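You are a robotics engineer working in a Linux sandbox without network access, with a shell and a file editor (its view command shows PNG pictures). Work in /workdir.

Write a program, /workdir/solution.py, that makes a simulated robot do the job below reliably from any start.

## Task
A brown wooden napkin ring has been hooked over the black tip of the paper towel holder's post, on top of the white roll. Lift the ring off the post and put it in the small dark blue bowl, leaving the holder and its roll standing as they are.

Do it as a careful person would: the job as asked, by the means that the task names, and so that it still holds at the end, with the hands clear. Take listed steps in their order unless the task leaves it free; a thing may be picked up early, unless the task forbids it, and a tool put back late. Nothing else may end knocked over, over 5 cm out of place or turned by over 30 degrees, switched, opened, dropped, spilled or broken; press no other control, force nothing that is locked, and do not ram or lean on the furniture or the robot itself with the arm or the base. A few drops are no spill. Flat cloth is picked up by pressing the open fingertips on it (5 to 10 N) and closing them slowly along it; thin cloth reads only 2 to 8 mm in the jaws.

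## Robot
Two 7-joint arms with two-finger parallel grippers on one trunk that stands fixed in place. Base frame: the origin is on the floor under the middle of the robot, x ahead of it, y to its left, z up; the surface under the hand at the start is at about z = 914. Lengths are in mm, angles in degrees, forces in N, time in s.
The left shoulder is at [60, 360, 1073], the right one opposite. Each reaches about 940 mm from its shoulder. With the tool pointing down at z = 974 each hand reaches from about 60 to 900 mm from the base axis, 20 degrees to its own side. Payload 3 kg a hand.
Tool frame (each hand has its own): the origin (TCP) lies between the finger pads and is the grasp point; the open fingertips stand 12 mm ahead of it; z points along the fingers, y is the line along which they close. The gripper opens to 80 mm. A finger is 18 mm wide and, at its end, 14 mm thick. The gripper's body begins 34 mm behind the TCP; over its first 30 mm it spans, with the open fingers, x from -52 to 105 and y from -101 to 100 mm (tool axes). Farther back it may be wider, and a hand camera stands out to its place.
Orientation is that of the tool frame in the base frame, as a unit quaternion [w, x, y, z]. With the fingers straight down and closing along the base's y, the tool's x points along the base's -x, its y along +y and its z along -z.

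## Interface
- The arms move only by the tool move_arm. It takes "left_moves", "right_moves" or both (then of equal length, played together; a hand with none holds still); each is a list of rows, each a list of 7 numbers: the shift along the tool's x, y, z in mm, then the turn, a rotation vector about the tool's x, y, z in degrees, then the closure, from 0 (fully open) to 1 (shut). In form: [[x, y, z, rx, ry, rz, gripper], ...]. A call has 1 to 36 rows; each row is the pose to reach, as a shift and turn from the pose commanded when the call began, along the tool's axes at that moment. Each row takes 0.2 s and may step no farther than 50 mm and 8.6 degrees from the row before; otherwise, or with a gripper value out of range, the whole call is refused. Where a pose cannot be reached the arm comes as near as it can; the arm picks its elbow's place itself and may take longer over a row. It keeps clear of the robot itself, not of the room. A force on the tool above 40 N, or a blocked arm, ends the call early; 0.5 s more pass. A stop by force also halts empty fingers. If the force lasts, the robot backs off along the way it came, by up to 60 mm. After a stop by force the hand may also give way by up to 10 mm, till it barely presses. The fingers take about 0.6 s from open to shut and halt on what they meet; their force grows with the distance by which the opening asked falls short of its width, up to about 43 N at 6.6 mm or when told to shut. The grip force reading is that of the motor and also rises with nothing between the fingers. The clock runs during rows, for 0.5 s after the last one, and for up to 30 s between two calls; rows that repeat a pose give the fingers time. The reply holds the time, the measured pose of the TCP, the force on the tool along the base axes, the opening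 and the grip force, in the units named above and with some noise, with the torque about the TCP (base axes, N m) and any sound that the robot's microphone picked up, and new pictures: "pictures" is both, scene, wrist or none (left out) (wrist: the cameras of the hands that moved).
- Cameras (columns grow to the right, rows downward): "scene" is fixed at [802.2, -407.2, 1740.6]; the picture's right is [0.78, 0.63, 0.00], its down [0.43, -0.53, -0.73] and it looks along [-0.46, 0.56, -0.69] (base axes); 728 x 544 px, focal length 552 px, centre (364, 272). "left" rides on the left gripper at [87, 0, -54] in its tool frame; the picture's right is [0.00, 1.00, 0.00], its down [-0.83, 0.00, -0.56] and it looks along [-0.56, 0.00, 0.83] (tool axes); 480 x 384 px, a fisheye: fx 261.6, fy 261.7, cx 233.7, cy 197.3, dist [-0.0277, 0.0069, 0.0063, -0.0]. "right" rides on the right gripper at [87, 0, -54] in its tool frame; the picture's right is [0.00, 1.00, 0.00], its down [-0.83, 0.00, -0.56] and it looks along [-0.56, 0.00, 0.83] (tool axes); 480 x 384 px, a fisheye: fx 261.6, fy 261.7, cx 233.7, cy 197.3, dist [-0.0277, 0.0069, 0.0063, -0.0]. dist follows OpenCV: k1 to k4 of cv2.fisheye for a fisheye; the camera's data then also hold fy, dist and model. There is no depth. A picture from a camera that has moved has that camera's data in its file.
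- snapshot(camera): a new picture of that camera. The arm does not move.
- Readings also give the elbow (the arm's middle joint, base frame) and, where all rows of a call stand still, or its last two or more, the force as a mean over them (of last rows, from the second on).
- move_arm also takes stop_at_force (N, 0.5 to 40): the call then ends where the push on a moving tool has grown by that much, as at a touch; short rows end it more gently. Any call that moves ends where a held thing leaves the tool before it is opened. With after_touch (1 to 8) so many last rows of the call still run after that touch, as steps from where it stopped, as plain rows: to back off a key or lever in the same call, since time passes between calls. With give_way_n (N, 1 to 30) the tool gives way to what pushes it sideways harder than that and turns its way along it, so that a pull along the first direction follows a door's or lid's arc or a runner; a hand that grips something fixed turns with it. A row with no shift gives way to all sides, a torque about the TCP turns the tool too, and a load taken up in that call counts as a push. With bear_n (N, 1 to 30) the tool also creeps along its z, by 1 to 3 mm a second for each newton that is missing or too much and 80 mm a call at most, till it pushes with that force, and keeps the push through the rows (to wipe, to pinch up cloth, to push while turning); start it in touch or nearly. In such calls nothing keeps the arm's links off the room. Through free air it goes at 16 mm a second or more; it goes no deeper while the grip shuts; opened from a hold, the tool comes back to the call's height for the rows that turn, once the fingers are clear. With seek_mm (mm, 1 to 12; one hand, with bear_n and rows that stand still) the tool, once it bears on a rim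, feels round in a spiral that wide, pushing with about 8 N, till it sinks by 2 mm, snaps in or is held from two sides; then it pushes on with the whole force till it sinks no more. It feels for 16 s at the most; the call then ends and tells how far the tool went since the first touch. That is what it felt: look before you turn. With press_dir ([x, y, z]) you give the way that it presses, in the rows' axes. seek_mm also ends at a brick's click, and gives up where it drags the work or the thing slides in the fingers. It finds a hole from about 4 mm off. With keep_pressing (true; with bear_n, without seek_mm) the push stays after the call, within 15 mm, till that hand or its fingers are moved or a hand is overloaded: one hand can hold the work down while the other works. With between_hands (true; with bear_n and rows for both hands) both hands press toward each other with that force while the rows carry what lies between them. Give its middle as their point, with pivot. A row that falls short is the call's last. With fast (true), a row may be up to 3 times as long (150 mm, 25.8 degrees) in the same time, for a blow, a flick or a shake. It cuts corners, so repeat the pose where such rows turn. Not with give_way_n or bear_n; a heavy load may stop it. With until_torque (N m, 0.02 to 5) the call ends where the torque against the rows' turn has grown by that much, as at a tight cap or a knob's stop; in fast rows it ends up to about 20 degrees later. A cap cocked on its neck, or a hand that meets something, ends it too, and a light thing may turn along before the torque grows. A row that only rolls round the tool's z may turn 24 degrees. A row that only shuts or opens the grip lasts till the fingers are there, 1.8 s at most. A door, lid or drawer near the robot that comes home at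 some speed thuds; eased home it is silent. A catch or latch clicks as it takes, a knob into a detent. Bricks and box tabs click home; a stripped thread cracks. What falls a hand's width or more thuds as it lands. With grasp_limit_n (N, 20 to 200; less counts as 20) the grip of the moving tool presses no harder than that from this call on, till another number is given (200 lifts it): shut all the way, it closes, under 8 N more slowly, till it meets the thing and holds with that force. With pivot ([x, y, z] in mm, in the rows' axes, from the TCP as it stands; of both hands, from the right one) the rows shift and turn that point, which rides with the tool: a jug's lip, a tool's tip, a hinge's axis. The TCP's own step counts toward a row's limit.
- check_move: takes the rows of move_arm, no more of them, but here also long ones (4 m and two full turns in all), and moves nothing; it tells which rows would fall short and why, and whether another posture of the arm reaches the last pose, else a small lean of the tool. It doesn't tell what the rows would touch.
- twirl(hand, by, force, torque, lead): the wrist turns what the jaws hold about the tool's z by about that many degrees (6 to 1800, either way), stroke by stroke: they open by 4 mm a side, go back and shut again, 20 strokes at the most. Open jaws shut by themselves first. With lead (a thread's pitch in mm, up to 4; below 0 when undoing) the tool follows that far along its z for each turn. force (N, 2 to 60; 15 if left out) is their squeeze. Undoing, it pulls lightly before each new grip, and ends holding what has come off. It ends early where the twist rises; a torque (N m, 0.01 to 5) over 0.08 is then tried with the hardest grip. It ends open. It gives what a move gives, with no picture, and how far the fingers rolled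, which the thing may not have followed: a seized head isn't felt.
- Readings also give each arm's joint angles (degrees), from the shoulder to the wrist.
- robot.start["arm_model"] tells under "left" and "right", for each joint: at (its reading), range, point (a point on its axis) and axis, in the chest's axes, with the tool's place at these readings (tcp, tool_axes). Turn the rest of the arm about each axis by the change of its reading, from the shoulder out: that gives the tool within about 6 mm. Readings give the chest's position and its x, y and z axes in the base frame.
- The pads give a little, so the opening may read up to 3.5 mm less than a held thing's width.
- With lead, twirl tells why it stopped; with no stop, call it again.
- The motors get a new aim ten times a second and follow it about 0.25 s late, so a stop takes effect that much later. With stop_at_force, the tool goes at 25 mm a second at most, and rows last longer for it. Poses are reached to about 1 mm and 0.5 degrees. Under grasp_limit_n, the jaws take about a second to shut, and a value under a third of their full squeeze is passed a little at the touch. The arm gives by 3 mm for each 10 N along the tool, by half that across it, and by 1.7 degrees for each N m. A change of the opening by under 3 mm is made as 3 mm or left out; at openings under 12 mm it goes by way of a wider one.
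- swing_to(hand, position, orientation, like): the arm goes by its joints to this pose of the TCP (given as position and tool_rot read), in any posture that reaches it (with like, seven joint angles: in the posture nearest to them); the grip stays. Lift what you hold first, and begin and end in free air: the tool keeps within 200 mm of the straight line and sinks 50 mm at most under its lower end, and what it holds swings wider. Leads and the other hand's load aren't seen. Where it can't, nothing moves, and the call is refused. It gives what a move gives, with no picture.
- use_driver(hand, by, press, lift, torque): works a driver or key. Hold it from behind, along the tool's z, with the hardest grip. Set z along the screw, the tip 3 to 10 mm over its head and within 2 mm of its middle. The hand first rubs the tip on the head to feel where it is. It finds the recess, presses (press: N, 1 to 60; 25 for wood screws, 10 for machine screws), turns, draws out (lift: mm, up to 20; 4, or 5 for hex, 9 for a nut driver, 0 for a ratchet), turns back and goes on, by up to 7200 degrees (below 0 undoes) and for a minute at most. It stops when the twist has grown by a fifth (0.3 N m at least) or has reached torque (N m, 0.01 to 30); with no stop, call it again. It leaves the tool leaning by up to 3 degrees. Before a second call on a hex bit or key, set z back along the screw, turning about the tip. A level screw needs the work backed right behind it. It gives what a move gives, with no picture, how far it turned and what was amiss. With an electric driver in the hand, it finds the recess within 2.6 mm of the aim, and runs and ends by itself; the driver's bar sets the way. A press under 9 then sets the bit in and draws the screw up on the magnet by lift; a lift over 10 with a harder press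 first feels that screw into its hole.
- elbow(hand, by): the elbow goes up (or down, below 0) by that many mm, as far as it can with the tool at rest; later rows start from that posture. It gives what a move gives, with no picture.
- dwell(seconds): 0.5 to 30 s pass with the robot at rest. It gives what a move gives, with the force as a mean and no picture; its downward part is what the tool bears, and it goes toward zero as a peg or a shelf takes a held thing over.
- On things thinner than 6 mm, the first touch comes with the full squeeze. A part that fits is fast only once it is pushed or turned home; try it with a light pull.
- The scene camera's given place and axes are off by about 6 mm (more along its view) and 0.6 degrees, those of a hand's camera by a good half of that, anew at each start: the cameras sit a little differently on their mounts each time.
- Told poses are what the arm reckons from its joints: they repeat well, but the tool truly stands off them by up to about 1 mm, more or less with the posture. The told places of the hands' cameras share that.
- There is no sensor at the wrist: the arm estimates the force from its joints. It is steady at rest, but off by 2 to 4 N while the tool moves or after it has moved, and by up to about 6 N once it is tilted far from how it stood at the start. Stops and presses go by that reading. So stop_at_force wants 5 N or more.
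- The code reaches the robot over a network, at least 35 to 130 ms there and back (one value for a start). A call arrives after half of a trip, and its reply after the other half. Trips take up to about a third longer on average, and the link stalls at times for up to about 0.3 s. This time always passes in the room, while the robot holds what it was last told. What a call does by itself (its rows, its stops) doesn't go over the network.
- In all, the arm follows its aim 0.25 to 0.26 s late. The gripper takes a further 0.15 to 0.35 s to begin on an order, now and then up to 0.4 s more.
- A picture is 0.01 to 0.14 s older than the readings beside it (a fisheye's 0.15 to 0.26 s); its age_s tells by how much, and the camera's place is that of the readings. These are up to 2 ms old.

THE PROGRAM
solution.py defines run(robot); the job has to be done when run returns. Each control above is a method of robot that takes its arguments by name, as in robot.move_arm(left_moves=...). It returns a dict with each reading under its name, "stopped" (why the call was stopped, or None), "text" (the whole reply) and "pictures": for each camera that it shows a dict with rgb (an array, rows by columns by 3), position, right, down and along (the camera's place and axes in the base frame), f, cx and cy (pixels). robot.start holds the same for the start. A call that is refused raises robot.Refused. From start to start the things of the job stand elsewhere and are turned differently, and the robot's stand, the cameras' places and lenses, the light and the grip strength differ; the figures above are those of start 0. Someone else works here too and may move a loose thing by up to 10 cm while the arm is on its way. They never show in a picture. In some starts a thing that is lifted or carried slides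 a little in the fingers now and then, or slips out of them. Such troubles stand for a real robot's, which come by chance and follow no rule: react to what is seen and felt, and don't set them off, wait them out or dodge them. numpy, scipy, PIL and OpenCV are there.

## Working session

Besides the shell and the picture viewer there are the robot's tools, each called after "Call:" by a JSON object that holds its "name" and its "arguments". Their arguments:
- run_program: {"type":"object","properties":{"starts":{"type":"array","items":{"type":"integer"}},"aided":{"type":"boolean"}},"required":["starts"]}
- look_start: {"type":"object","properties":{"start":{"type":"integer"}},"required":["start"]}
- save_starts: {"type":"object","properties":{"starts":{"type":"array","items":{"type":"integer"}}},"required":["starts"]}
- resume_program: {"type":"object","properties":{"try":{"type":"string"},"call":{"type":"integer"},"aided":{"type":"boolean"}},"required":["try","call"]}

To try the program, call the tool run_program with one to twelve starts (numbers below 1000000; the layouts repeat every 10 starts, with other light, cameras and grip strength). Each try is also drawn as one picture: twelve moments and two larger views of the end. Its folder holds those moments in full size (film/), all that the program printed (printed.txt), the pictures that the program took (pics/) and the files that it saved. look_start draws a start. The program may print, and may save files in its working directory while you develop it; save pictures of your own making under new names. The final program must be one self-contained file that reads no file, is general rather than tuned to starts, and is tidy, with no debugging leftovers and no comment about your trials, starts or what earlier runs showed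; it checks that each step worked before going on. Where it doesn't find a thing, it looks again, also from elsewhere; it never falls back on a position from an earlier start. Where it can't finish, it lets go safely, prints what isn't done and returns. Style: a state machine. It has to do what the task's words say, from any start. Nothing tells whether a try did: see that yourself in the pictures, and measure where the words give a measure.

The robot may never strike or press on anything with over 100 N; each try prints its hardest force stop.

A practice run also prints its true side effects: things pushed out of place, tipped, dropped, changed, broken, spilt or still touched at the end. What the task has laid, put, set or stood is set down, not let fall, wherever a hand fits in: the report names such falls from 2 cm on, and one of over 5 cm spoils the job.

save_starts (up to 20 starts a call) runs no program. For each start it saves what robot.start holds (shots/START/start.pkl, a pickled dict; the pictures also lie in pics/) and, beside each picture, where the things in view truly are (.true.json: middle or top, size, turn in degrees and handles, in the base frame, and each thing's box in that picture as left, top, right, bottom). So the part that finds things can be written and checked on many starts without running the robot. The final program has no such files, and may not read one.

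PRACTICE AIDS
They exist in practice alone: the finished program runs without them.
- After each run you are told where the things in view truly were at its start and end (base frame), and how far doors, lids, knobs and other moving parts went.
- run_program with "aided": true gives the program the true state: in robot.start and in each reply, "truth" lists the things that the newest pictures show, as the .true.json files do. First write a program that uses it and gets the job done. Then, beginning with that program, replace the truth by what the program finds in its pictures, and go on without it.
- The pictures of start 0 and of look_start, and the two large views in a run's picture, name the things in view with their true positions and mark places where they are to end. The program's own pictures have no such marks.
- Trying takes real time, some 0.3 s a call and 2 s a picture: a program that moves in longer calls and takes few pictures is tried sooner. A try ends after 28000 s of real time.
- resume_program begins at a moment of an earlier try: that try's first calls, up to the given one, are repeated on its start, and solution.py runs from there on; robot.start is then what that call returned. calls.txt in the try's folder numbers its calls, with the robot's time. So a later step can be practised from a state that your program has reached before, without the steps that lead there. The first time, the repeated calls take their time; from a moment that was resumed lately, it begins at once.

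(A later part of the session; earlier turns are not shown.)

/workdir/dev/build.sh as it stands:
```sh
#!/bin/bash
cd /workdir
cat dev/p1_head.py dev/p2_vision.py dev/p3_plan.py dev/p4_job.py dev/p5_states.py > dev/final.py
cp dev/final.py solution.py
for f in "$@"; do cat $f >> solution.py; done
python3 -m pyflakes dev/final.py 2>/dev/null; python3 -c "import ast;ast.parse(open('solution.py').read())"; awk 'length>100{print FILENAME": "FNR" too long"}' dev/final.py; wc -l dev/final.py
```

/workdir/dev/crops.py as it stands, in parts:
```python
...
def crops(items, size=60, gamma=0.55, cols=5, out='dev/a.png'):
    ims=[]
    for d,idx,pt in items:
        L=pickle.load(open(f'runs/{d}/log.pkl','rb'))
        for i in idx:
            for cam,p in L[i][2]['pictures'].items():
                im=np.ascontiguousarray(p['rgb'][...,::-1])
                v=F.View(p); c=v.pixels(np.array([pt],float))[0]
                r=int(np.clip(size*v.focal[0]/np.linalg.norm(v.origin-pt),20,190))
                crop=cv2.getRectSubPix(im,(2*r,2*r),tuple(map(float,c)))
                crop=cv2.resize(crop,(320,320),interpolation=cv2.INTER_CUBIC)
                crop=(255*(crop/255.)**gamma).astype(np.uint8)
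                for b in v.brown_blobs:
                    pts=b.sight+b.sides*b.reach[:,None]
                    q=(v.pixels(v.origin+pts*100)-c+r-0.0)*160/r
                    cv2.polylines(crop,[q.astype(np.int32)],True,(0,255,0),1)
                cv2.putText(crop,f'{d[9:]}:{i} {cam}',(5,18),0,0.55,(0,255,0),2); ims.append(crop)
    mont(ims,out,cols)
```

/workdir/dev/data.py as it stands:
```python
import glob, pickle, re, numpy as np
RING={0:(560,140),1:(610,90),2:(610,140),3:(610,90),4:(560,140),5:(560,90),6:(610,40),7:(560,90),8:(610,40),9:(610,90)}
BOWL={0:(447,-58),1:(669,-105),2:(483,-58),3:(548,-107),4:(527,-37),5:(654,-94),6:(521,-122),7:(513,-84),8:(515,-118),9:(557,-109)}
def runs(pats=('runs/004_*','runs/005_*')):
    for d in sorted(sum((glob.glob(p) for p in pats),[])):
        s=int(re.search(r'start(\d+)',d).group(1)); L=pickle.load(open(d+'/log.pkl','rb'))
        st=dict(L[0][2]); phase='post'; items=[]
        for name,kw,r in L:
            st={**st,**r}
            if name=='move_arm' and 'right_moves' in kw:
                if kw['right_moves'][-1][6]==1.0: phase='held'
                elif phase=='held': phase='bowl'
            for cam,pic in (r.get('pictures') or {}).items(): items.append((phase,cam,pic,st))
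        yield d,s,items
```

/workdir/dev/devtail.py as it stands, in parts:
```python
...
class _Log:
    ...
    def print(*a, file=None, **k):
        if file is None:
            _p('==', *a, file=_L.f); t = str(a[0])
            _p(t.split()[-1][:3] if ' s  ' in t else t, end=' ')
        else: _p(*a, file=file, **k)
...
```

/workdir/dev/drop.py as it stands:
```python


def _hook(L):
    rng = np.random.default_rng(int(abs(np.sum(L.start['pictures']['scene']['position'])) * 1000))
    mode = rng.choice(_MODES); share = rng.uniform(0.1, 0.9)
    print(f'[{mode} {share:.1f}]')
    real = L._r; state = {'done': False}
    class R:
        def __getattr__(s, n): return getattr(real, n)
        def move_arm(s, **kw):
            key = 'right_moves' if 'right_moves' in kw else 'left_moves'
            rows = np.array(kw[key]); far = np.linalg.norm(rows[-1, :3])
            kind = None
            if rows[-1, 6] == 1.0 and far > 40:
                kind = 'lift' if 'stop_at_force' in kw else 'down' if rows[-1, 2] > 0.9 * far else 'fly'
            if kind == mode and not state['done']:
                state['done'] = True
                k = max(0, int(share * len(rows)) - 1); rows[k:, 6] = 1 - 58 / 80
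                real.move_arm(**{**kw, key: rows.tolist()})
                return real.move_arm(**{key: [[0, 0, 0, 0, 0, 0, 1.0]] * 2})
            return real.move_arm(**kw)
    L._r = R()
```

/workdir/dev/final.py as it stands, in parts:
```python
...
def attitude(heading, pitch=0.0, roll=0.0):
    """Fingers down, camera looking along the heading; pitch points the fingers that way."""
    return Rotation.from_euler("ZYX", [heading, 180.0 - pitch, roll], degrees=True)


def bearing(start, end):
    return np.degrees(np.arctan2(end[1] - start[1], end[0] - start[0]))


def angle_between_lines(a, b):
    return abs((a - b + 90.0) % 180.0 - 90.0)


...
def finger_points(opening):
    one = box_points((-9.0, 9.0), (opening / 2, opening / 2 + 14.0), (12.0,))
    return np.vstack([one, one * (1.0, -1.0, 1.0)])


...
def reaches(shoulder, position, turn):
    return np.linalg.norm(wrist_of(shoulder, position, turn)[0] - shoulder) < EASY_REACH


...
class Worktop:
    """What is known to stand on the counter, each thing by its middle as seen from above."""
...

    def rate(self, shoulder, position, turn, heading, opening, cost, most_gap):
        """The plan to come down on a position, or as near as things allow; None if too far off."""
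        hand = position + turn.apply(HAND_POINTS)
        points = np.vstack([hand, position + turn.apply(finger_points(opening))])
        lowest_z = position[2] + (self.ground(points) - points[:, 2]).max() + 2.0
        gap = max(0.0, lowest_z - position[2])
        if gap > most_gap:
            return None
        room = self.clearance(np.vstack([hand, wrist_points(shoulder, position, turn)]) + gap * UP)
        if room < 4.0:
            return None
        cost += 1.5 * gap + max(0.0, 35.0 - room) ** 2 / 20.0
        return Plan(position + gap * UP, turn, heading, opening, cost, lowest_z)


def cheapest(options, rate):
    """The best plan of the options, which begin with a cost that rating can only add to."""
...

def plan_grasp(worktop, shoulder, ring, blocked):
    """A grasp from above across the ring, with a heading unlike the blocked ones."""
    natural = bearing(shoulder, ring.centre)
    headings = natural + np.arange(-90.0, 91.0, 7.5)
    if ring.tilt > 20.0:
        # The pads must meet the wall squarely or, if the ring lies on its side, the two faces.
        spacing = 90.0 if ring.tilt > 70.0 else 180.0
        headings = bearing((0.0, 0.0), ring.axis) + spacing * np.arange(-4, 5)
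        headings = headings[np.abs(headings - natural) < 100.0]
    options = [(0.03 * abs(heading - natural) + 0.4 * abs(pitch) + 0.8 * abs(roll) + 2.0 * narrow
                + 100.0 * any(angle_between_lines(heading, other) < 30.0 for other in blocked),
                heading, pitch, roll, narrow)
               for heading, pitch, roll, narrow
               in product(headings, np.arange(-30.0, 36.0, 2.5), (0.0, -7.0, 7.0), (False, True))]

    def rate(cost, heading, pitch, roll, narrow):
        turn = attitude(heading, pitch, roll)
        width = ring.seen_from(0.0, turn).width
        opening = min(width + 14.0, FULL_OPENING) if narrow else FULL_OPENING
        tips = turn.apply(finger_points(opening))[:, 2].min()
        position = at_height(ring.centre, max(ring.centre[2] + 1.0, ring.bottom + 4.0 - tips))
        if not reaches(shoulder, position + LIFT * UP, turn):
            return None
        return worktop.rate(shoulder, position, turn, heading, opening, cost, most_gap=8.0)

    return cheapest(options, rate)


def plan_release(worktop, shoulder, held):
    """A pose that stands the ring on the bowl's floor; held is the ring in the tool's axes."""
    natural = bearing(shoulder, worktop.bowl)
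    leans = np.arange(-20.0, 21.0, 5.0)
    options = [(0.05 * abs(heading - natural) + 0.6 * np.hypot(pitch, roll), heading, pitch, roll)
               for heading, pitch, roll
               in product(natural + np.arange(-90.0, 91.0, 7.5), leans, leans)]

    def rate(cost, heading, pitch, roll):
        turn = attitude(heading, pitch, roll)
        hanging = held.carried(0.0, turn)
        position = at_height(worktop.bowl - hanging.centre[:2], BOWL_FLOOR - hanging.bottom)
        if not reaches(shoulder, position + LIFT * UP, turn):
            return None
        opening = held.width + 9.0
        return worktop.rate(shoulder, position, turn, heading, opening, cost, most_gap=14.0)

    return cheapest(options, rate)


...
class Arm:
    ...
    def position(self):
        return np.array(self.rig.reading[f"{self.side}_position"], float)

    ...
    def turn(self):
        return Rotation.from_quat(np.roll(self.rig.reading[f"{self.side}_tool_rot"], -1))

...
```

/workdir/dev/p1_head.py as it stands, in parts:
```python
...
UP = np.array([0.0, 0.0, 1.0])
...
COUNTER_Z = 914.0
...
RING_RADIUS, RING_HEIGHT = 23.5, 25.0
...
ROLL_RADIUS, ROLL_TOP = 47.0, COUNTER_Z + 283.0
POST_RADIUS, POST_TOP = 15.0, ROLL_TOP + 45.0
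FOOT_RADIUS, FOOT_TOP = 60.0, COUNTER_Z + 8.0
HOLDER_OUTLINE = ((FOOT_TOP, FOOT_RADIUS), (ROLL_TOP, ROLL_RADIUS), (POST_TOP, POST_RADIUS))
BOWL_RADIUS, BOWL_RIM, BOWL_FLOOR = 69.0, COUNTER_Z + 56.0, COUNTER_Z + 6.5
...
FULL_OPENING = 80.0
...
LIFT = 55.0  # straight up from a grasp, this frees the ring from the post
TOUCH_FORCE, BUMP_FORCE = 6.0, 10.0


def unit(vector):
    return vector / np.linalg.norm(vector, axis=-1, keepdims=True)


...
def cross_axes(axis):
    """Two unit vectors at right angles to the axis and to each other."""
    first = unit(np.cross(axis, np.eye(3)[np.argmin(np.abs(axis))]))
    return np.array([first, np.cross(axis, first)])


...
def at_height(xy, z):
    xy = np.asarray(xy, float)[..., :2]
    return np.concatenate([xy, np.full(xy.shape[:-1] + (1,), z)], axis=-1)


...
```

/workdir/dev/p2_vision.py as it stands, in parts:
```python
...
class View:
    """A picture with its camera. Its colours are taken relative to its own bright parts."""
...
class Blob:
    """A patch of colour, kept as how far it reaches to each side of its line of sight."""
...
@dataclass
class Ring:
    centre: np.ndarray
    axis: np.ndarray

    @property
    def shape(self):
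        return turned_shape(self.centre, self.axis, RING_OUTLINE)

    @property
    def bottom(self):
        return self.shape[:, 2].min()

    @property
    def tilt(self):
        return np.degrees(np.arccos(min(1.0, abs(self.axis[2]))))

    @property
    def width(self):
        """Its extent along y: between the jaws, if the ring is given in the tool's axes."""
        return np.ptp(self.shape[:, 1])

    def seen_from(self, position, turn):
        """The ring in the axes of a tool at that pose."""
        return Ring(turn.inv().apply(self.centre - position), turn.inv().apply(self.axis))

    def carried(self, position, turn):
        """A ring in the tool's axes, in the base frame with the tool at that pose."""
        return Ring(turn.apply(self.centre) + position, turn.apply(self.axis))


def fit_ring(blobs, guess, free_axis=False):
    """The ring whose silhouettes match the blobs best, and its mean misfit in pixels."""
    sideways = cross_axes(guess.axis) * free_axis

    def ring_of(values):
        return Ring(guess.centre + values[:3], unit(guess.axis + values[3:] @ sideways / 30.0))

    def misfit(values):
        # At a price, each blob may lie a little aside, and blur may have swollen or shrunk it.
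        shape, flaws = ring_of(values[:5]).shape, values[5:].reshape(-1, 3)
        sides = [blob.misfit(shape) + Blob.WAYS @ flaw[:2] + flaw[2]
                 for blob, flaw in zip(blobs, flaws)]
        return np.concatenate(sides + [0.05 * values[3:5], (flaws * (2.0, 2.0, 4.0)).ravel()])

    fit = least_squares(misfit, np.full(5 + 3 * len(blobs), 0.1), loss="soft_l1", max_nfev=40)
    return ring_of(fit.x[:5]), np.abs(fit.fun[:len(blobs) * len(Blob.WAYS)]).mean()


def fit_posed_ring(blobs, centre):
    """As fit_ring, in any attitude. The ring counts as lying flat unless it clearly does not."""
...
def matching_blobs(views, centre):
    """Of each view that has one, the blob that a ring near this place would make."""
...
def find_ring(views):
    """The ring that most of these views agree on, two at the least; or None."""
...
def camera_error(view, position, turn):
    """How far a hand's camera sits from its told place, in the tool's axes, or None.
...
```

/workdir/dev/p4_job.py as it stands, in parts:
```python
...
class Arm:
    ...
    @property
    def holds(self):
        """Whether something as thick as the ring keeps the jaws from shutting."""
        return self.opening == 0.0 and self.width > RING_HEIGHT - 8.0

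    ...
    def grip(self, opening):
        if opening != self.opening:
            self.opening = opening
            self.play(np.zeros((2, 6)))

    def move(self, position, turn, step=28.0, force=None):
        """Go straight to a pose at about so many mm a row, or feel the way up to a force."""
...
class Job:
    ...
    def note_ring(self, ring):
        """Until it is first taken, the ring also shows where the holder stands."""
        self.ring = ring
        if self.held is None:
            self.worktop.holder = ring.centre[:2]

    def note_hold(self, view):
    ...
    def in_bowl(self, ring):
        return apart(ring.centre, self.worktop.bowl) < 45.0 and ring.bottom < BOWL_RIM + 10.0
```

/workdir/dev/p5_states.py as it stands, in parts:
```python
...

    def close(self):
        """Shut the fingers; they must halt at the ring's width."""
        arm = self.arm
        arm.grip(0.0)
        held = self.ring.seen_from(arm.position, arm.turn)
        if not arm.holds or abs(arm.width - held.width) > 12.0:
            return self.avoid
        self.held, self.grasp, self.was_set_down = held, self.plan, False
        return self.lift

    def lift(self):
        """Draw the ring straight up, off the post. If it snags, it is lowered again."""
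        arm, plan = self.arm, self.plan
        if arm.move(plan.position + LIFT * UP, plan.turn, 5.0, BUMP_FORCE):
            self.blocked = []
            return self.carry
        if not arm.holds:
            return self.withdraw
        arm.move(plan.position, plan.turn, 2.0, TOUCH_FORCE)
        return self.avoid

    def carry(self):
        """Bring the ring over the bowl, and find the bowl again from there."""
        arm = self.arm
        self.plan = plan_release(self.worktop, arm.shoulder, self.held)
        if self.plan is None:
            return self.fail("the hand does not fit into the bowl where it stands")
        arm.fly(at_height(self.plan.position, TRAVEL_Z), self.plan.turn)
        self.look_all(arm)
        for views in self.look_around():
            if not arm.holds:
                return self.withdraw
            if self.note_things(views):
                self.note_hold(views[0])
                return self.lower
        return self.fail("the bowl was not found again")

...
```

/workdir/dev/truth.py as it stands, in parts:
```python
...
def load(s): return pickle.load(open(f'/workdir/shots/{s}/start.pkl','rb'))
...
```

```bash
cd /workdir; cat dev/t12.py; cat dev/t4.py; cat dev/truth.py; ls runs/005_start23; cat runs/005_start23/printed.txt
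```

```text
import sys, time; sys.path.insert(0,'dev')
exec(open('dev/final.py').read())
from data import *
from truth import *
np.set_printoptions(precision=0,suppress=True,linewidth=200)
def show(r,c): return None if r is None else f'{r.centre-c} {r.tilt:.0f}'
for s in range(20):
    d=load(s); t0=time.time(); V=[View(d['pictures'][c]) for c in ('left','right','scene')]
    print(s,show(find_ring(V),[*RING[s%10],1209]),f'{time.time()-t0:.1f}',end=' | ')
print()
for d,s,it in runs(sys.argv[1:]):
    V=[View(x[2]) for x in it]
    held=[i for i,x in enumerate(it) if x[0]=='held']
    print(s,show(find_ring(V[:3]),[*RING[s%10],1209]),show(find_ring(V[-3:]),[*BOWL[s%10],933]),'held',show(find_ring([V[i] for i in held[:3]]),[*BOWL[s%10],1277]))
import sys, time; sys.path.insert(0,'dev')
exec(open('dev/final.py').read())
from truth import *
np.set_printoptions(precision=1,suppress=True,linewidth=200)
CUP={0:(668,-90),1:(868,-140),2:(735,-90),3:(738,-140),4:(704,-90),5:(789,-140),6:(808,-190),7:(734,-140),8:(680,-148),9:(806,-140)}
def pp(p): return None if p is None else (p.position.round().tolist(),round(p.heading),(p.turn.apply(UP)*57).round().tolist(),round(p.opening),round(p.cost,1),round(p.lowest_z))
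for s in range(20):
    d=load(s); T=truth(s); t0=time.time()
    V=[View(d['pictures'][c]) for c in ('left','right','scene')]
    rs=find_rings(V); rc=np.array(T['napkin ring']['centre']); bc=np.array(T['dark blue bowl']['centre'][:2]); t1=time.time()
    b=find_bowl(V); t2=time.time(); c=find_cup(V)
    print(s,rs[0][0].centre-rc,[ (len(n),int(np.linalg.norm(r.centre-rc)),round(r.tilt)) for r,n in rs[:5]],'bowl',None if b is None else b-bc,'cup',None if c is None else c-CUP[s%10],f'{t1-t0:.1f} {t2-t1:.1f} {time.time()-t2:.1f}')
    if s<10:
        W=Worktop(); W.holder=rc[:2]; W.bowl=bc; W.cup=np.array(CUP[s]); ring=Ring(rc.astype(float),UP)
        for sh in ([60,360,1073.],[60,-360,1073.]):
            sh=np.array(sh); t0=time.time(); g=plan_grasp(W,sh,ring,[]); r=g and plan_release(W,sh,ring.seen_from(g.position,g.turn))
            print('      ',sh[1],pp(g),pp(r),f'{time.time()-t0:.1f}')
import json, pickle
def truth(s):
    seen={}
    for cam in ('scene','left','right'):
        for t in json.load(open(f'/workdir/shots/{s}/pics/000_{cam}.true.json'))['things']:
            seen.setdefault(t['name'],dict(t,boxes={}))['boxes'][cam]=t['box']
    return seen
def load(s): return pickle.load(open(f'/workdir/shots/{s}/start.pkl','rb'))
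if __name__=='__main__':
    for s in range(20):
        print(s)
        for n,t in truth(s).items(): print('   ',n,t['centre'],t['size'],t['yaw'],t['tilt'],t['foot_top_z'],list(t['boxes']))
calls.txt
film
film.png
log.pkl
pics
printed.txt
solution.py
trace.txt
sur cho app enc clo lif car low tou rel wit sur fin Done: the ring lies in the bowl. 
```

```bash
cd /workdir; cp -r dev /tmp/dev_backup_$(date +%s); python3 - <<'E'
import re
def sub(path, old, new):
    s=open(path).read()
    assert s.count(old)==1, (path, s.count(old), old[:60])
    open(path,'w').write(s.replace(old,new))

# ---- vision
sub('dev/p2_vision.py' if 'class Ring' in open('dev/p2_vision.py').read() else 'dev/p1_head.py',
'''        return Ring(turn.apply(self.centre) + position, turn.apply(self.axis))
''','''        return Ring(turn.apply(self.centre) + position, turn.apply(self.axis))

    def squared(self):
        """A ring in the tool's axes as the jaws leave it: centred, and square to the pads."""
        across = np.array([1.0, 0.0, 1.0])
        by_faces = abs(self.axis[1]) > 0.7
        return Ring(self.centre * across, unit(self.axis * (1.0 - across if by_faces else across)))
''')
sub('dev/p2_vision.py','''    sideways = cross_axes(guess.axis) * free_axis

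''','''    sideways = cross_axes(guess.axis) * free_axis
    shaded = guess.centre[2] < BOWL_RIM

''')
sub('dev/p2_vision.py','''    def misfit(values):
        # At a price, each blob may lie a little aside, and blur may have swollen or shrunk it.
        shape, flaws = ring_of(values[:5]).shape, values[5:].reshape(-1, 3)
        sides = [blob.misfit(shape) + Blob.WAYS @ flaw[:2] + flaw[2]
                 for blob, flaw in zip(blobs, flaws)]
''','''    def sides_of(blob, flaw, shape):
        # At a price, a blob may lie a little aside, and blur may have swollen or shrunk it.
        whole = blob.misfit(shape)
        sides = whole + Blob.WAYS @ flaw[:2] + flaw[2]
        if shaded:
            # Down in the bowl, the lower half of the ring may be too dark to show its colour.
            upper = blob.misfit(shape[shape[:, 2] > shape[:, 2].mean()])
            sides -= 0.8 * np.clip(sides, 0.0, whole - upper)
        return sides

    def misfit(values):
        shape, flaws = ring_of(values[:5]).shape, values[5:].reshape(-1, 3)
        sides = [sides_of(blob, flaw, shape) for blob, flaw in zip(blobs, flaws)]
''')
E
dev/build.sh
cat > dev/t14.py <<'E'
import sys, time, pickle; sys.path.insert(0,'dev')
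src=open('dev/final.py').read()
if len(sys.argv)>1: src=src.replace('sides -= 0.8','sides -= '+sys.argv[1])
exec(src)
np.set_printoptions(precision=1,suppress=True,linewidth=200)
def views(d):
    L=pickle.load(open(f'runs/{d}/log.pkl','rb')); st=dict(L[0][2]); out={}; errs={'left':[],'right':[]}
    for i,(n,kw,r) in enumerate(L):
        st={**st,**r}
        for cam,p in (r.get('pictures') or {}).items():
            if cam=='scene': v=View(p)
            else:
                T=Rotation.from_quat(np.roll(st[cam+'_tool_rot'],-1))
                if st[cam+'_width']>79 and len(errs[cam])<3:
                    e=camera_error(View(p),np.array(st[cam+'_position']),T)
                    if e is not None: errs[cam].append(e)
                v=View(p,T.apply(np.median(errs[cam],axis=0)) if errs[cam] else 0.)
            out[i if i else cam]=v
    return out
if __name__=='__main__':
  for d,c,groups in (('006_start100',(436,-62,933),((23,24,25),(27,28,29),(32,27),(44,39),(46,44),(47,44),(49,),(32,),(44,))),('006_start109',(545,-117,933),((19,),(23,24,25),(27,28,29),(19,23)))):
    V=views(d); c=np.array(c,float)
    for g in groups:
        vs=[V[i] for i in g if i in V]; b=matching_blobs(vs,c)
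        r,m=fit_posed_ring(b,c); r2,m2=fit_ring(b,Ring(c,UP)); fr=find_ring(vs)
        print(d,g,len(b),r.centre,round(r.tilt),round(m,2),'flat',r2.centre,round(m2,2),'find',fr and (fr.centre,round(fr.tilt)))
E
python3 dev/t14.py 0.0; echo; python3 dev/t14.py 0.8; echo; python3 dev/t14.py 0.95; head -30 runs/006_start100/calls.txt
```

```text
970 dev/final.py
006_start100 (23, 24, 25) 3 [429.8 -61.  937.5] 0 0.71 flat [429.8 -61.  937.5] 0.71 find (array([429.8, -61. , 937.5]), 0)
006_start100 (27, 28, 29) 3 [431.2 -60.9 939.4] 0 1.0 flat [431.2 -60.9 939.4] 1.0 find (array([431.2, -60.9, 939.4]), 0)
006_start100 (32, 27) 2 [436.9 -61.4 933.7] 39 0.66 flat [436.1 -62.2 933.2] 1.28 find (array([436.9, -61.4, 933.7]), 39)
006_start100 (44, 39) 2 [436.2 -62.9 933.7] 0 1.65 flat [436.2 -62.9 933.7] 1.65 find (array([436.2, -62.9, 933.7]), 0)
006_start100 (46, 44) 1 [438.3 -61.7 932.5] 42 0.73 flat [437.6 -62.7 931.6] 1.38 find None
006_start100 (47, 44) 1 [438.3 -61.7 932.5] 42 0.73 flat [437.6 -62.7 931.6] 1.38 find None
006_start100 (49,) 1 [434.4 -64.8 937.3] 10 0.73 flat [435.1 -63.7 936.1] 1.15 find None
006_start100 (32,) 1 [438.5 -61.4 931.2] 44 0.7 flat [437.3 -62.2 931.5] 1.6 find None
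006_start100 (44,) 1 [438.3 -61.7 932.5] 42 0.73 flat [437.6 -62.7 931.6] 1.38 find None
006_start109 (19,) 1 [ 545.1 -113.6  937.3] 28 0.39 flat [ 544.8 -114.6  935.1] 0.97 find None
006_start109 (23, 24, 25) 2 [ 541.9 -117.   942.8] 0 0.71 flat [ 541.9 -117.   942.8] 0.71 find (array([ 541.9, -117. ,  942.8]), 0)
006_start109 (27, 28, 29) 3 [ 545.2 -116.7  929.6] 0 0.63 flat [ 545.2 -116.7  929.6] 0.63 find (array([ 545.2, -116.7,  929.6]), 0)
006_start109 (19, 23) 2 [ 543.7 -115.3  937.7] 0 0.79 flat [ 543.7 -115.3  937.7] 0.79 find (array([ 543.7, -115.3,  937.7]), 0)

006_start100 (23, 24, 25) 3 [430.3 -61.2 934.6] 0 0.44 flat [430.3 -61.2 934.6] 0.44 find (array([430.2, -61.3, 934.5]), 0)
006_start100 (27, 28, 29) 3 [431.9 -61.6 935. ] 0 0.66 flat [431.9 -61.6 935. ] 0.66 find (array([431.9, -61.6, 935.2]), 0)
006_start100 (32, 27) 2 [431.8 -62.9 938.8] 0 0.65 flat [431.8 -62.9 938.8] 0.65 find (array([431.8, -62.9, 938.8]), 0)
006_start100 (44, 39) 2 [431.5 -63.7 939.8] 0 1.08 flat [431.5 -63.7 939.8] 1.08 find (array([431.5, -63.7, 939.8]), 0)
006_start100 (46, 44) 1 [432.6 -63.4 938.3] 0 0.61 flat [432.6 -63.4 938.3] 0.61 find None
006_start100 (47, 44) 1 [432.6 -63.4 938.3] 0 0.61 flat [432.6 -63.4 938.3] 0.61 find None
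006_start100 (49,) 1 [433.6 -64.6 938. ] 0 0.69 flat [433.6 -64.6 938. ] 0.69 find None
006_start100 (32,) 1 [431.5 -63.1 939.1] 0 0.67 flat [431.5 -63.1 939.1] 0.67 find None
006_start100 (44,) 1 [432.6 -63.4 938.3] 0 0.61 flat [432.6 -63.4 938.3] 0.61 find None
006_start109 (19,) 1 [ 541.9 -116.   941. ] 0 0.39 flat [ 541.9 -116.   941. ] 0.39 find None
006_start109 (23, 24, 25) 2 [ 541.8 -116.9  938.8] 0 0.39 flat [ 541.8 -116.9  938.8] 0.39 find (array([ 541.8, -116.9,  938.8]), 0)
006_start109 (27, 28, 29) 3 [ 544.7 -116.2  927.5] 0 0.41 flat [ 544.7 -116.2  927.5] 0.41 find (array([ 544.7, -116.2,  927.5]), 0)
006_start109 (19, 23) 2 [ 541.5 -116.4  942.3] 0 0.39 flat [ 541.5 -116.4  942.3] 0.39 find (array([ 541.5, -116.4,  942.3]), 0)

006_start100 (23, 24, 25) 3 [430.2 -61.3 934.1] 0 0.36 flat [430.2 -61.3 934.1] 0.36 find (array([430.2, -61.3, 934.1]), 0)
006_start100 (27, 28, 29) 3 [432.1 -61.5 934.2] 0 0.54 flat [432.1 -61.5 934.2] 0.54 find (array([432.1, -61.5, 934.2]), 0)
006_start100 (32, 27) 2 [431.1 -63.1 939.7] 0 0.45 flat [431.1 -63.1 939.7] 0.45 find (array([431.1, -63.1, 939.7]), 0)
006_start100 (44, 39) 2 [431.  -63.9 940.4] 0 0.9 flat [431.  -63.9 940.4] 0.9 find (array([431. , -63.9, 940.4]), 0)
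006_start100 (46, 44) 1 [431.5 -63.7 939.6] 0 0.34 flat [431.5 -63.7 939.6] 0.34 find None
006_start100 (47, 44) 1 [431.5 -63.7 939.6] 0 0.34 flat [431.5 -63.7 939.6] 0.34 find None
006_start100 (49,) 1 [433.2 -65.  938.5] 0 0.54 flat [433.2 -65.  938.5] 0.54 find None
006_start100 (32,) 1 [430.8 -63.3 940. ] 0 0.34 flat [430.8 -63.3 940. ] 0.34 find None
006_start100 (44,) 1 [431.5 -63.7 939.6] 0 0.34 flat [431.5 -63.7 939.6] 0.34 find None
006_start109 (19,) 1 [ 541.5 -116.3  941.9] 0 0.25 flat [ 541.5 -116.3  941.9] 0.25 find None
006_start109 (23, 24, 25) 2 [ 541.9 -116.8  938.1] 0 0.3 flat [ 541.9 -116.8  938.1] 0.3 find (array([ 541.9, -116.8,  938.1]), 0)
006_start109 (27, 28, 29) 3 [ 544.7 -116.2  927.2] 0 0.32 flat [ 544.7 -116.2  927.2] 0.32 find (array([ 544.7, -116.2,  927.2]), 0)
006_start109 (19, 23) 2 [ 541.2 -116.6  943. ] 0 0.29 flat [ 541.2 -116.6  943. ] 0.29 find (array([ 541.2, -116.6,  943. ]), 0)
1 2.7 s move_arm
2 5.7 s move_arm
3 5.7 s snapshot
4 5.9 s snapshot
5 6.1 s snapshot
6 7.3 s move_arm
7 7.4 s snapshot
8 8.4 s move_arm
9 11.0 s move_arm
10 11.0 s snapshot
11 13.1 s move_arm
12 16.1 s move_arm
13 16.9 s move_arm
14 19.3 s move_arm
15 19.4 s snapshot
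16 19.5 s snapshot
17 19.6 s snapshot
18 21.8 s move_arm
19 23.2 s move_arm
20 23.2 s snapshot
21 24.2 s move_arm
22 25.8 s move_arm
23 27.6 s move_arm
24 27.6 s snapshot
25 27.7 s snapshot
26 27.8 s snapshot
27 32.2 s move_arm
28 32.3 s snapshot
29 32.4 s snapshot
30 32.5 s snapshot
```

```bash
cd /workdir; cat > dev/sub.py <<'E'
def sub(path, old, new):
    s=open(path).read()
    assert s.count(old)==1, (path, s.count(old), old[:60])
    open(path,'w').write(s.replace(old,new))
E
python3 - <<'E'
import sys; sys.path.insert(0,'dev')
from sub import sub
H,V,P,J,S=('dev/p1_head.py','dev/p2_vision.py','dev/p3_plan.py','dev/p4_job.py','dev/p5_states.py')
sub(H,'''POST_RADIUS, POST_TOP = 15.0, ROLL_TOP + 45.0
''','''POST_RADIUS, POST_TOP = 15.0, ROLL_TOP + 45.0  # the post ends in an upright loop of that radius
''')
sub(H,'''TOUCH_FORCE, BUMP_FORCE = 6.0, 10.0
''','''TOUCH_FORCE, BUMP_FORCE = 6.0, 10.0
SNAG_FORCE = 4.5  # the ring weighs next to nothing: a load like this is the holder coming along
''')
sub(P,'''    def rate(self, shoulder, position, turn, heading, opening, cost, most_gap):
''','''    def unhooking(self, ring):
        """The shift that draws the ring off the post along its own axis; None if it is not on."""
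        outward = ring.centre - at_height(self.holder, ROLL_TOP)
        axis = ring.axis * np.copysign(1.0, ring.axis @ outward)
        to_loop = at_height(self.holder, POST_TOP - POST_RADIUS) - ring.centre
        free = POST_RADIUS + RING_HEIGHT / 2 + 6.0
        if abs(to_loop @ axis) > free or np.linalg.norm(np.cross(to_loop, axis)) > 18.0:
            return None
        shift = to_loop + (free + 4.0) * axis
        return at_height(shift, max(shift[2], 3.0))

    def way_out(self, ring):
        """The shifts, each from the grasp, by which the ring comes free and clear."""
        shift = self.unhooking(ring)
        if shift is None:
            return [LIFT * UP]
        return [shift] if shift[2] > LIFT - 10.0 else [shift, at_height(shift, LIFT)]

    def rate(self, shoulder, position, turn, heading, opening, cost, most_gap):
''')
s=open(P).read()
a=s.index('def plan_grasp('); b=s.index('def plan_release(')
s=s[:a]+'''def plan_grasp(worktop, shoulder, ring, blocked):
    """A grasp from above across the ring, with a heading unlike the blocked ones."""
    natural = bearing(shoulder, ring.centre)
    faces_free = ring.tilt > 70.0 and worktop.unhooking(ring) is None
    # The fingertips must come below the top of the line along which the pads meet the ring.
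    highest_tips = ring.centre[2] + abs(ring.axis[2]) * RING_HEIGHT / 2 - 4.0

    def skew(heading):
        """How far the pads are from meeting a tipped ring's wall, or its two faces, squarely."""
        off = angle_between_lines(heading, bearing((0.0, 0.0), ring.axis)) * (ring.tilt > 20.0)
        return min(off, 90.0 - off) if faces_free else off

    options = [(0.03 * abs(heading - natural) + 0.4 * abs(pitch) + 0.8 * abs(roll) + 2.0 * narrow
                + 100.0 * any(angle_between_lines(heading, other) < 30.0 for other in blocked)
                + 0.1 * skew(heading) ** 2, heading, pitch, roll, narrow)
               for heading in natural + np.arange(-97.5, 98.0, 7.5) if skew(heading) < 25.0
               for pitch, roll, narrow
               in product(np.arange(-30.0, 36.0, 2.5), (0.0, -7.0, 7.0), (False, True))]

    def rate(cost, heading, pitch, roll, narrow):
        turn = attitude(heading, pitch, roll)
        width = ring.seen_from(0.0, turn).width
        opening = min(width + 12.0, FULL_OPENING) if narrow else FULL_OPENING
        tips = turn.apply(finger_points(opening))[:, 2].min()
        position = at_height(ring.centre, max(ring.centre[2] + 1.0, ring.bottom + 4.0 - tips))
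        if not reaches(shoulder, position + LIFT * UP, turn):
            return None
        most_gap = highest_tips - tips - position[2]
        return worktop.rate(shoulder, position, turn, heading, opening, cost, most_gap)

    return cheapest(options, rate)


'''+s[b:]
open(P,'w').write(s)

A=P if 'def holds' in open(P).read() else J
sub(A,'''    @property
    def holds(self):
''','''    @property
    def load(self):
        return -self.rig.reading[f"{self.side}_force"][2]

    @property
    def holds(self):
''')
sub(J,'''        """Until it is first taken, the ring also shows where the holder stands."""
        self.ring = ring
''','''        """Until it is first taken, the ring also shows where the holder stands."""
        support = BOWL_FLOOR if self.in_bowl(ring) else COUNTER_Z
        sunk = support - ring.bottom
        self.ring = replace(ring, centre=ring.centre + sunk * UP) if 0.0 < sunk < 15.0 else ring
''')
s=open(S).read()
a=s.index('    def close(self):'); b=s.index('    def carry(self):')
s=s[:a]+'''    def close(self):
        """Shut the fingers; they must halt at the ring's width."""
        arm = self.arm
        arm.grip(0.0)
        held = self.ring.seen_from(arm.position, arm.turn).squared()
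        if abs(arm.width - held.width) > 7.0:
            return self.avoid
        self.held, self.grasp, self.was_set_down = held, self.plan, False
        return self.lift

    def lift(self):
        """Draw the ring off the post and up. If it snags, it goes back the way it came."""
        arm, plan = self.arm, self.plan
        unloaded, passed = arm.load, [plan.position]
        for shift in self.worktop.way_out(self.ring):
            arrived = arm.move(plan.position + shift, plan.turn, 5.0, TOUCH_FORCE)
            if not arm.holds:
                return self.withdraw
            if not arrived or arm.load - unloaded > SNAG_FORCE:
                for position in reversed(passed):
                    arm.move(position, plan.turn, 2.0, TOUCH_FORCE)
                return self.avoid
            passed.append(plan.position + shift)
        self.blocked = []
        return self.carry

'''+s[b:]
open(S,'w').write(s)
E
dev/build.sh dev/devtail.py dev/drop.py dev/modes.py
cat > dev/t15.py <<'E'
import sys, time; sys.path.insert(0,'dev')
exec(open('dev/final.py').read())
from data import RING,BOWL
np.set_printoptions(precision=1,suppress=True,linewidth=200)
CUP={0:(668,-90),1:(868,-140),2:(735,-90),3:(738,-140),4:(704,-90),5:(789,-140),6:(808,-190),7:(734,-140),8:(680,-148),9:(806,-140)}
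def pp(p): return None if p is None else (p.position.round().tolist(),round(p.heading),(p.turn.apply(UP)*57).round().tolist(),round(p.opening),round(p.cost,1),round(p.lowest_z))
def W(s):
    w=Worktop(); w.holder=np.array(RING[s],float); w.bowl=np.array(BOWL[s],float); w.cup=np.array(CUP[s],float); return w
def case(s,c,ax):
    w=W(s); ring=Ring(np.array(c,float),unit(np.array(ax,float))); print(s,c,round(ring.tilt),w.way_out(ring))
    for sh in ([60,360,1073.],[60,-360,1073.]):
        sh=np.array(sh); t0=time.time(); g=plan_grasp(w,sh,ring,[]); r=g and plan_release(w,sh,ring.seen_from(g.position,g.turn))
        print('      ',sh[1],pp(g),pp(r),f'{time.time()-t0:.1f}')
if __name__=='__main__':
    for s in range(10): case(s,(*RING[s],1209.5),UP)
    case(1,(611.7,85.7,1221.3),(17.3,-86.4,47.3)); case(2,(608.8,130.4,1223.7),(14,92.8,-34.6)); case(8,(597.6,20.7,1220.6),(66,74.6,-7))
    case(0,(432,-63,933),UP); case(9,(542,-116,933),UP); case(3,(603,-42,937.5),(-.28,-.96,0))
E
python3 dev/t15.py
```

```text
1005 dev/final.py
0 (560, 140, 1209.5) 0 [array([ 0.,  0., 55.])]
       360.0 ([560.0, 140.0, 1213.0], -24, [0.0, -0.0, -57.0], 80, np.float64(0.0), 1211) ([447.0, -58.0, 943.0], -47, [0.0, -0.0, -57.0], 56, np.float64(10.3), 943) 0.5
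       -360.0 ([560.0, 140.0, 1215.0], 45, [9.0, 9.0, -56.0], 80, np.float64(5.0), 1213) ([448.0, -57.0, 944.0], 38, [0.0, 0.0, -57.0], 56, np.float64(1.0), 944) 0.1
1 (610, 90, 1209.5) 0 [array([ 0.,  0., 55.])]
       360.0 ([610.0, 90.0, 1213.0], -26, [0.0, -0.0, -57.0], 80, np.float64(0.0), 1211) ([669.0, -105.0, 944.0], -105, [1.0, 5.0, -57.0], 56, np.float64(16.3), 944) 0.7
       -360.0 ([610.0, 90.0, 1215.0], 39, [10.0, 8.0, -56.0], 80, np.float64(5.0), 1213) ([670.0, -105.0, 944.0], 23, [0.0, 0.0, -57.0], 56, np.float64(1.0), 944) 0.1
2 (610, 140, 1209.5) 0 [array([ 0.,  0., 55.])]
       360.0 ([610.0, 140.0, 1213.0], -22, [0.0, -0.0, -57.0], 80, np.float64(0.0), 1211) ([483.0, -58.0, 943.0], -45, [0.0, -0.0, -57.0], 56, np.float64(10.3), 943) 0.5
       -360.0 ([610.0, 140.0, 1215.0], 42, [14.0, 13.0, -54.0], 80, np.float64(10.2), 1214) ([485.0, -57.0, 946.0], 36, [0.0, 0.0, -57.0], 56, np.float64(0.0), 944) 0.4
3 (610, 90, 1209.5) 0 [array([ 0.,  0., 55.])]
       360.0 ([610.0, 90.0, 1213.0], -26, [0.0, -0.0, -57.0], 80, np.float64(0.0), 1211) ([548.0, -107.0, 943.0], -44, [0.0, -0.0, -57.0], 56, np.float64(10.3), 943) 0.5
       -360.0 ([610.0, 90.0, 1215.0], 39, [10.0, 8.0, -56.0], 80, np.float64(5.0), 1213) ([549.0, -106.0, 944.0], 27, [0.0, 0.0, -57.0], 56, np.float64(1.0), 944) 0.1
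4 (560, 140, 1209.5) 0 [array([ 0.,  0., 55.])]
       360.0 ([560.0, 140.0, 1213.0], -24, [0.0, -0.0, -57.0], 80, np.float64(0.0), 1211) ([527.0, -37.0, 943.0], -48, [0.0, -0.0, -57.0], 56, np.float64(10.6), 943) 0.5
       -360.0 ([560.0, 140.0, 1215.0], 45, [9.0, 9.0, -56.0], 80, np.float64(5.0), 1213) ([528.0, -36.0, 944.0], 35, [0.0, 0.0, -57.0], 56, np.float64(1.0), 944) 0.1
5 (560, 90, 1209.5) 0 [array([ 0.,  0., 55.])]
       360.0 ([560.0, 90.0, 1213.0], -28, [0.0, -0.0, -57.0], 80, np.float64(0.0), 1211) ([654.0, -94.0, 947.0], -37, [-1.0, 7.0, -57.0], 56, np.float64(16.9), 947) 0.8
       -360.0 ([560.0, 90.0, 1214.0], 42, [4.0, 3.0, -57.0], 80, np.float64(2.0), 1212) ([654.0, -94.0, 943.0], 17, [0.0, 0.0, -57.0], 56, np.float64(6.6), 943) 0.2
6 (610, 40, 1209.5) 0 [array([ 0.,  0., 55.])]
       360.0 ([610.0, 40.0, 1213.0], -30, [0.0, -0.0, -57.0], 80, np.float64(0.0), 1211) ([521.0, -122.0, 943.0], -54, [0.0, -0.0, -57.0], 56, np.float64(10.8), 943) 0.5
       -360.0 ([610.0, 40.0, 1214.0], 36, [4.0, 3.0, -57.0], 80, np.float64(2.0), 1212) ([521.0, -122.0, 943.0], 27, [0.0, 0.0, -57.0], 56, np.float64(6.3), 943) 0.1
7 (560, 90, 1209.5) 0 [array([ 0.,  0., 55.])]
       360.0 ([560.0, 90.0, 1213.0], -28, [0.0, -0.0, -57.0], 80, np.float64(0.0), 1211) ([513.0, -84.0, 943.0], -52, [0.0, -0.0, -57.0], 56, np.float64(10.6), 943) 0.5
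       -360.0 ([560.0, 90.0, 1214.0], 42, [4.0, 3.0, -57.0], 80, np.float64(2.0), 1212) ([513.0, -84.0, 943.0], 31, [0.0, 0.0, -57.0], 56, np.float64(6.3), 943) 0.1
8 (610, 40, 1209.5) 0 [array([ 0.,  0., 55.])]
       360.0 ([610.0, 40.0, 1213.0], -30, [0.0, -0.0, -57.0], 80, np.float64(0.0), 1211) ([515.0, -118.0, 943.0], -39, [0.0, -0.0, -57.0], 56, np.float64(10.7), 943) 0.5
       -360.0 ([610.0, 40.0, 1214.0], 36, [4.0, 3.0, -57.0], 80, np.float64(2.0), 1212) ([515.0, -118.0, 943.0], 28, [0.0, 0.0, -57.0], 56, np.float64(6.3), 943) 0.2
9 (610, 90, 1209.5) 0 [array([ 0.,  0., 55.])]
       360.0 ([610.0, 90.0, 1213.0], -26, [0.0, -0.0, -57.0], 80, np.float64(0.0), 1211) ([557.0, -109.0, 943.0], -43, [0.0, -0.0, -57.0], 56, np.float64(10.3), 943) 0.5
       -360.0 ([610.0, 90.0, 1215.0], 39, [10.0, 8.0, -56.0], 80, np.float64(5.0), 1213) ([558.0, -108.0, 944.0], 27, [0.0, 0.0, -57.0], 56, np.float64(1.0), 944) 0.2
1 (611.7, 85.7, 1221.3) 62 [array([  4.8, -28.1,  23.4]), array([  4.8, -28.1,  55. ])]
       360.0 ([612.0, 86.0, 1222.0], -79, [0.0, -0.0, -57.0], 80, np.float64(1.6), 1211) ([669.0, -105.0, 948.0], -22, [2.0, 5.0, -57.0], 56, np.float64(5.9), 946) 0.1
       -360.0 ([612.0, 86.0, 1222.0], 99, [5.0, 13.0, -55.0], 80, np.float64(13.0), 1218) ([669.0, -105.0, 948.0], 23, [0.0, 0.0, -57.0], 59, np.float64(0.0), 944) 0.0
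2 (608.8, 130.4, 1223.7) 70 [array([ -4. , -25.2,  16.3]), array([ -4. , -25.2,  55. ])]
       360.0 ([609.0, 130.0, 1225.0], -98, [-0.0, -0.0, -57.0], 80, np.float64(2.3), 1211) ([483.0, -58.0, 948.0], -45, [0.0, -0.0, -57.0], 56, np.float64(0.0), 943) 0.0
       -360.0 ([609.0, 130.0, 1225.0], 79, [4.0, 24.0, -52.0], 80, np.float64(11.6), 1214) ([483.0, -58.0, 947.0], 36, [0.0, 0.0, -57.0], 57, np.float64(0.0), 944) 0.0
8 (597.6, 20.7, 1220.6) 86 [array([-12.4,  -8.7,   9. ]), array([-12.4,  -8.7,  55. ])]
       360.0 ([598.0, 21.0, 1222.0], 50, [0.0, 0.0, -57.0], 80, np.float64(2.8), 1211) ([515.0, -118.0, 946.0], -39, [0.0, -0.0, -57.0], 57, np.float64(0.5), 944) 0.0
       -360.0 ([598.0, 21.0, 1222.0], 50, [2.0, 2.0, -57.0], 80, np.float64(1.8), 1211) ([515.0, -118.0, 946.0], 28, [0.0, 0.0, -57.0], 57, np.float64(0.0), 944) 0.0
0 (432, -63, 933) 0 [array([ 0.,  0., 55.])]
       360.0 ([432.0, -63.0, 949.0], 19, [0.0, 0.0, -57.0], 59, np.float64(22.3), 949) ([447.0, -58.0, 949.0], -47, [0.0, -0.0, -57.0], 56, np.float64(0.0), 943) 2.2
       -360.0 ([432.0, -63.0, 949.0], 16, [0.0, 0.0, -57.0], 59, np.float64(21.4), 949) ([447.0, -58.0, 949.0], 38, [0.0, 0.0, -57.0], 56, np.float64(0.0), 943) 2.1
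9 (542, -116, 933) 0 [array([ 0.,  0., 55.])]
       360.0 ([542.0, -116.0, 949.0], 23, [0.0, 0.0, -57.0], 59, np.float64(23.2), 949) ([557.0, -109.0, 949.0], -43, [0.0, -0.0, -57.0], 56, np.float64(0.0), 943) 2.1
       -360.0 ([542.0, -116.0, 949.0], 27, [0.0, 0.0, -57.0], 59, np.float64(21.1), 949) ([557.0, -109.0, 949.0], 27, [0.0, 0.0, -57.0], 56, np.float64(0.0), 943) 2.2
3 (603, -42, 937.5) 90 [array([ 0.,  0., 55.])]
       360.0 ([603.0, -42.0, 944.0], 61, [5.0, 9.0, -56.0], 80, np.float64(50.4), 944) ([549.0, -108.0, 952.0], -44, [0.0, -0.0, -57.0], 60, np.float64(0.0), 945) 0.9
       -360.0 ([603.0, -42.0, 938.0], 68, [0.0, 0.0, -57.0], 80, np.float64(29.9), 938) ([548.0, -107.0, 945.0], 27, [0.0, 0.0, -57.0], 58, np.float64(0.0), 944) 0.5
```

Call:
{"name": "run_program", "arguments": {"starts": [100,101,102,103,108,109]}}

```text
start 100: the program ran to its end; ended at 260 s after 161 calls; force stops 0; side effects: napkin ring was dropped, not set down; picture: runs/007_start100/film.png
truly, at the start (base frame, mm): napkin ring middle [560.0, 140.0, 1209.0], turned -90.0 degrees; dark blue bowl middle [447.0, -58.0, 942.0], turned -53.0 degrees; pink straw cup lid middle [668.0, -90.0, 1135.0], turned -90.0 degrees; pink straw cup middle [668.0, -90.0, 1009.0], turned -90.0 degrees; paper towel roll middle [560.0, 140.0, 1059.0], turned -90.0 degrees
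truly, at the end (base frame, mm): napkin ring middle [447.0, -56.0, 933.0], turned -55.0 degrees; dark blue bowl middle [447.0, -58.0, 942.0], turned -53.0 degrees; pink straw cup lid middle [668.0, -90.0, 1135.0], turned -90.0 degrees; paper towel roll middle [560.0, 140.0, 1059.0], turned -90.0 degrees; pink straw cup middle [668.0, -90.0, 1009.0], turned -90.0 degrees; paper towel holder middle [560.0, 140.0, 1064.0], turned -90.0 degrees
[down 0.8] sur cho app enc clo lif car low wit sur cho app enc clo lif avo wit sur cho app enc clo lif car low wit sur cho app enc clo lif avo wit sur cho app wit sur cho app wit sur cho app wit sur cho app enc clo lif car low tou wit giv Not done: the step 'survey' kept failing.

start 101: the program ran to its end; ended at 66 s after 53 calls; force stops 0; side effects: none; picture: runs/007_start101/film.png
truly, at the start (base frame, mm): napkin ring middle [610.0, 90.0, 1209.0], turned -90.0 degrees; dark blue bowl middle [669.0, -105.0, 942.0], turned -24.0 degrees; paper towel roll middle [610.0, 90.0, 1059.0], turned -90.0 degrees
truly, at the end (base frame, mm): napkin ring middle [676.0, -102.0, 933.0], turned -179.0 degrees; dark blue bowl middle [669.0, -105.0, 942.0], turned -24.0 degrees; pink straw cup lid middle [868.0, -140.0, 1135.0], turned -90.0 degrees; paper towel roll middle [610.0, 90.0, 1059.0], turned -90.0 degrees; pink straw cup middle [868.0, -140.0, 1009.0], turned -90.0 degrees; bottle of dish soap cap middle [990.0, -120.0, 1149.0], turned -90.0 degrees; paper towel holder middle [610.0, 90.0, 1064.0], turned -90.0 degrees; bottle of dish soap middle [990.0, -120.0, 1028.0], turned -90.0 degrees; steel mixing bowl middle [695.0, -397.0, 976.0], turned -90.0 degrees
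truly, parts that move: kitchen sink hot tap turns from 0 (shut) to 85 (open) degrees: 0 at the start, 0 to 0 on the way, 0 at the end; cutlery top drawer slides from 0 (shut) to 380 (open) mm: 0 at the start, 0 to 0 on the way, 0 at the end
[fly 0.2] sur cho app enc clo lif car wit sur cho app enc clo lif car low tou rel wit sur fin Done: the ring lies in the bowl.

start 102: the program ran to its end; ended at 79 s after 70 calls; force stops 0; side effects: none; picture: runs/007_start102/film.png
truly, at the start (base frame, mm): napkin ring middle [610.0, 140.0, 1209.0], turned -90.0 degrees; dark blue bowl middle [483.0, -58.0, 942.0], turned 91.0 degrees; paper towel roll middle [610.0, 140.0, 1059.0], turned -90.0 degrees
truly, at the end (base frame, mm): napkin ring middle [483.0, -59.0, 944.0], turned 164.0 degrees; dark blue bowl middle [483.0, -58.0, 942.0], turned 91.0 degrees; pink straw cup lid middle [735.0, -90.0, 1135.0], turned -90.0 degrees; paper towel roll middle [618.0, 132.0, 1059.0], turned -120.0 degrees; pink straw cup middle [735.0, -90.0, 1009.0], turned -90.0 degrees; paper towel holder middle [619.0, 139.0, 1064.0], turned -137.0 degrees
[fly 0.2] sur cho app enc clo lif car wit sur cho app enc clo avo wit sur cho app enc clo lif car low tou rel wit sur fin Done: the ring lies in the bowl.

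start 103: the program ran to its end; ended at 313 s after 161 calls; force stops 0; side effects: napkin ring was dropped, not set down; picture: runs/007_start103/film.png
truly, at the start (base frame, mm): napkin ring middle [610.0, 90.0, 1209.0], turned -90.0 degrees; dark blue bowl middle [548.0, -107.0, 942.0], turned 53.0 degrees; paper towel roll middle [610.0, 90.0, 1059.0], turned -90.0 degrees
truly, at the end (base frame, mm): napkin ring middle [601.0, -10.0, 937.0], turned -81.0 degrees; dark blue bowl middle [548.0, -107.0, 942.0], turned 53.0 degrees; paper towel roll middle [610.0, 90.0, 1059.0], turned -90.0 degrees; pink straw cup lid middle [738.0, -140.0, 1135.0], turned -90.0 degrees; pink straw cup middle [738.0, -140.0, 1009.0], turned -90.0 degrees; paper towel holder middle [610.0, 90.0, 1064.0], turned -90.0 degrees; bottle of dish soap cap middle [990.0, -120.0, 1149.0], turned -90.0 degrees; black mug middle [779.0, 241.0, 970.0], turned -93.0 degrees
truly, parts that move: cutlery top drawer slides from 0 (shut) to 380 (open) mm: 0 at the start, 0 to 0 on the way, 0 at the end
[fly 0.5] sur cho app enc clo lif car wit sur cho app enc wit sur cho app enc wit sur cho app enc wit sur cho app enc wit sur cho app enc wit sur cho app enc wit sur cho app enc wit giv Not done: the step 'survey' kept failing.

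start 108: the program ran to its end; ended at 302 s after 172 calls; force stops 0; side effects: napkin ring was dropped, not set down; picture: runs/007_start108/film.png
truly, at the start (base frame, mm): napkin ring middle [610.0, 40.0, 1209.0], turned -90.0 degrees; dark blue bowl middle [515.0, -118.0, 942.0], turned -90.0 degrees; paper towel roll middle [610.0, 40.0, 1059.0], turned -90.0 degrees; pink straw cup lid middle [680.0, -148.0, 1135.0], turned -90.0 degrees
truly, at the end (base frame, mm): napkin ring middle [530.0, -127.0, 944.0], turned 155.0 degrees; dark blue bowl middle [513.0, -118.0, 942.0], turned -90.0 degrees; pink straw cup lid middle [680.0, -148.0, 1135.0], turned -90.0 degrees; paper towel roll middle [610.0, 40.0, 1059.0], turned -90.0 degrees; pink straw cup middle [680.0, -148.0, 1009.0], turned -90.0 degrees; paper towel holder middle [610.0, 40.0, 1064.0], turned -90.0 degrees
truly, parts that move: cutlery top drawer slides from 0 (shut) to 380 (open) mm: 0 at the start, 0 to 0 on the way, 0 at the end
[fly 0.3] sur cho app enc clo lif car wit sur cho app enc clo avo wit sur cho app enc clo avo wit sur cho app wit sur cho app enc wit sur cho app enc wit sur cho app enc wit sur cho app enc wit giv Not done: the step 'survey' kept failing.

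start 109: the program ran to its end; ended at 81 s after 60 calls; force stops 0; side effects: napkin ring was dropped, not set down; picture: runs/007_start109/film.png
truly, at the start (base frame, mm): napkin ring middle [610.0, 90.0, 1209.0], turned -90.0 degrees; dark blue bowl middle [557.0, -109.0, 942.0], turned -178.0 degrees; paper towel roll middle [610.0, 90.0, 1059.0], turned -90.0 degrees
truly, at the end (base frame, mm): napkin ring middle [556.0, -110.0, 933.0], turned -108.0 degrees; dark blue bowl middle [557.0, -109.0, 942.0], turned -178.0 degrees; paper towel roll middle [610.0, 90.0, 1059.0], turned -90.0 degrees; pink straw cup lid middle [806.0, -140.0, 1135.0], turned -90.0 degrees; pink straw cup middle [806.0, -140.0, 1009.0], turned -90.0 degrees; paper towel holder middle [610.0, 90.0, 1064.0], turned -90.0 degrees
[down 0.5] sur cho app enc clo lif car low wit sur cho app enc clo lif car low tou rel wit sur fin Done: the ring lies in the bowl.
```

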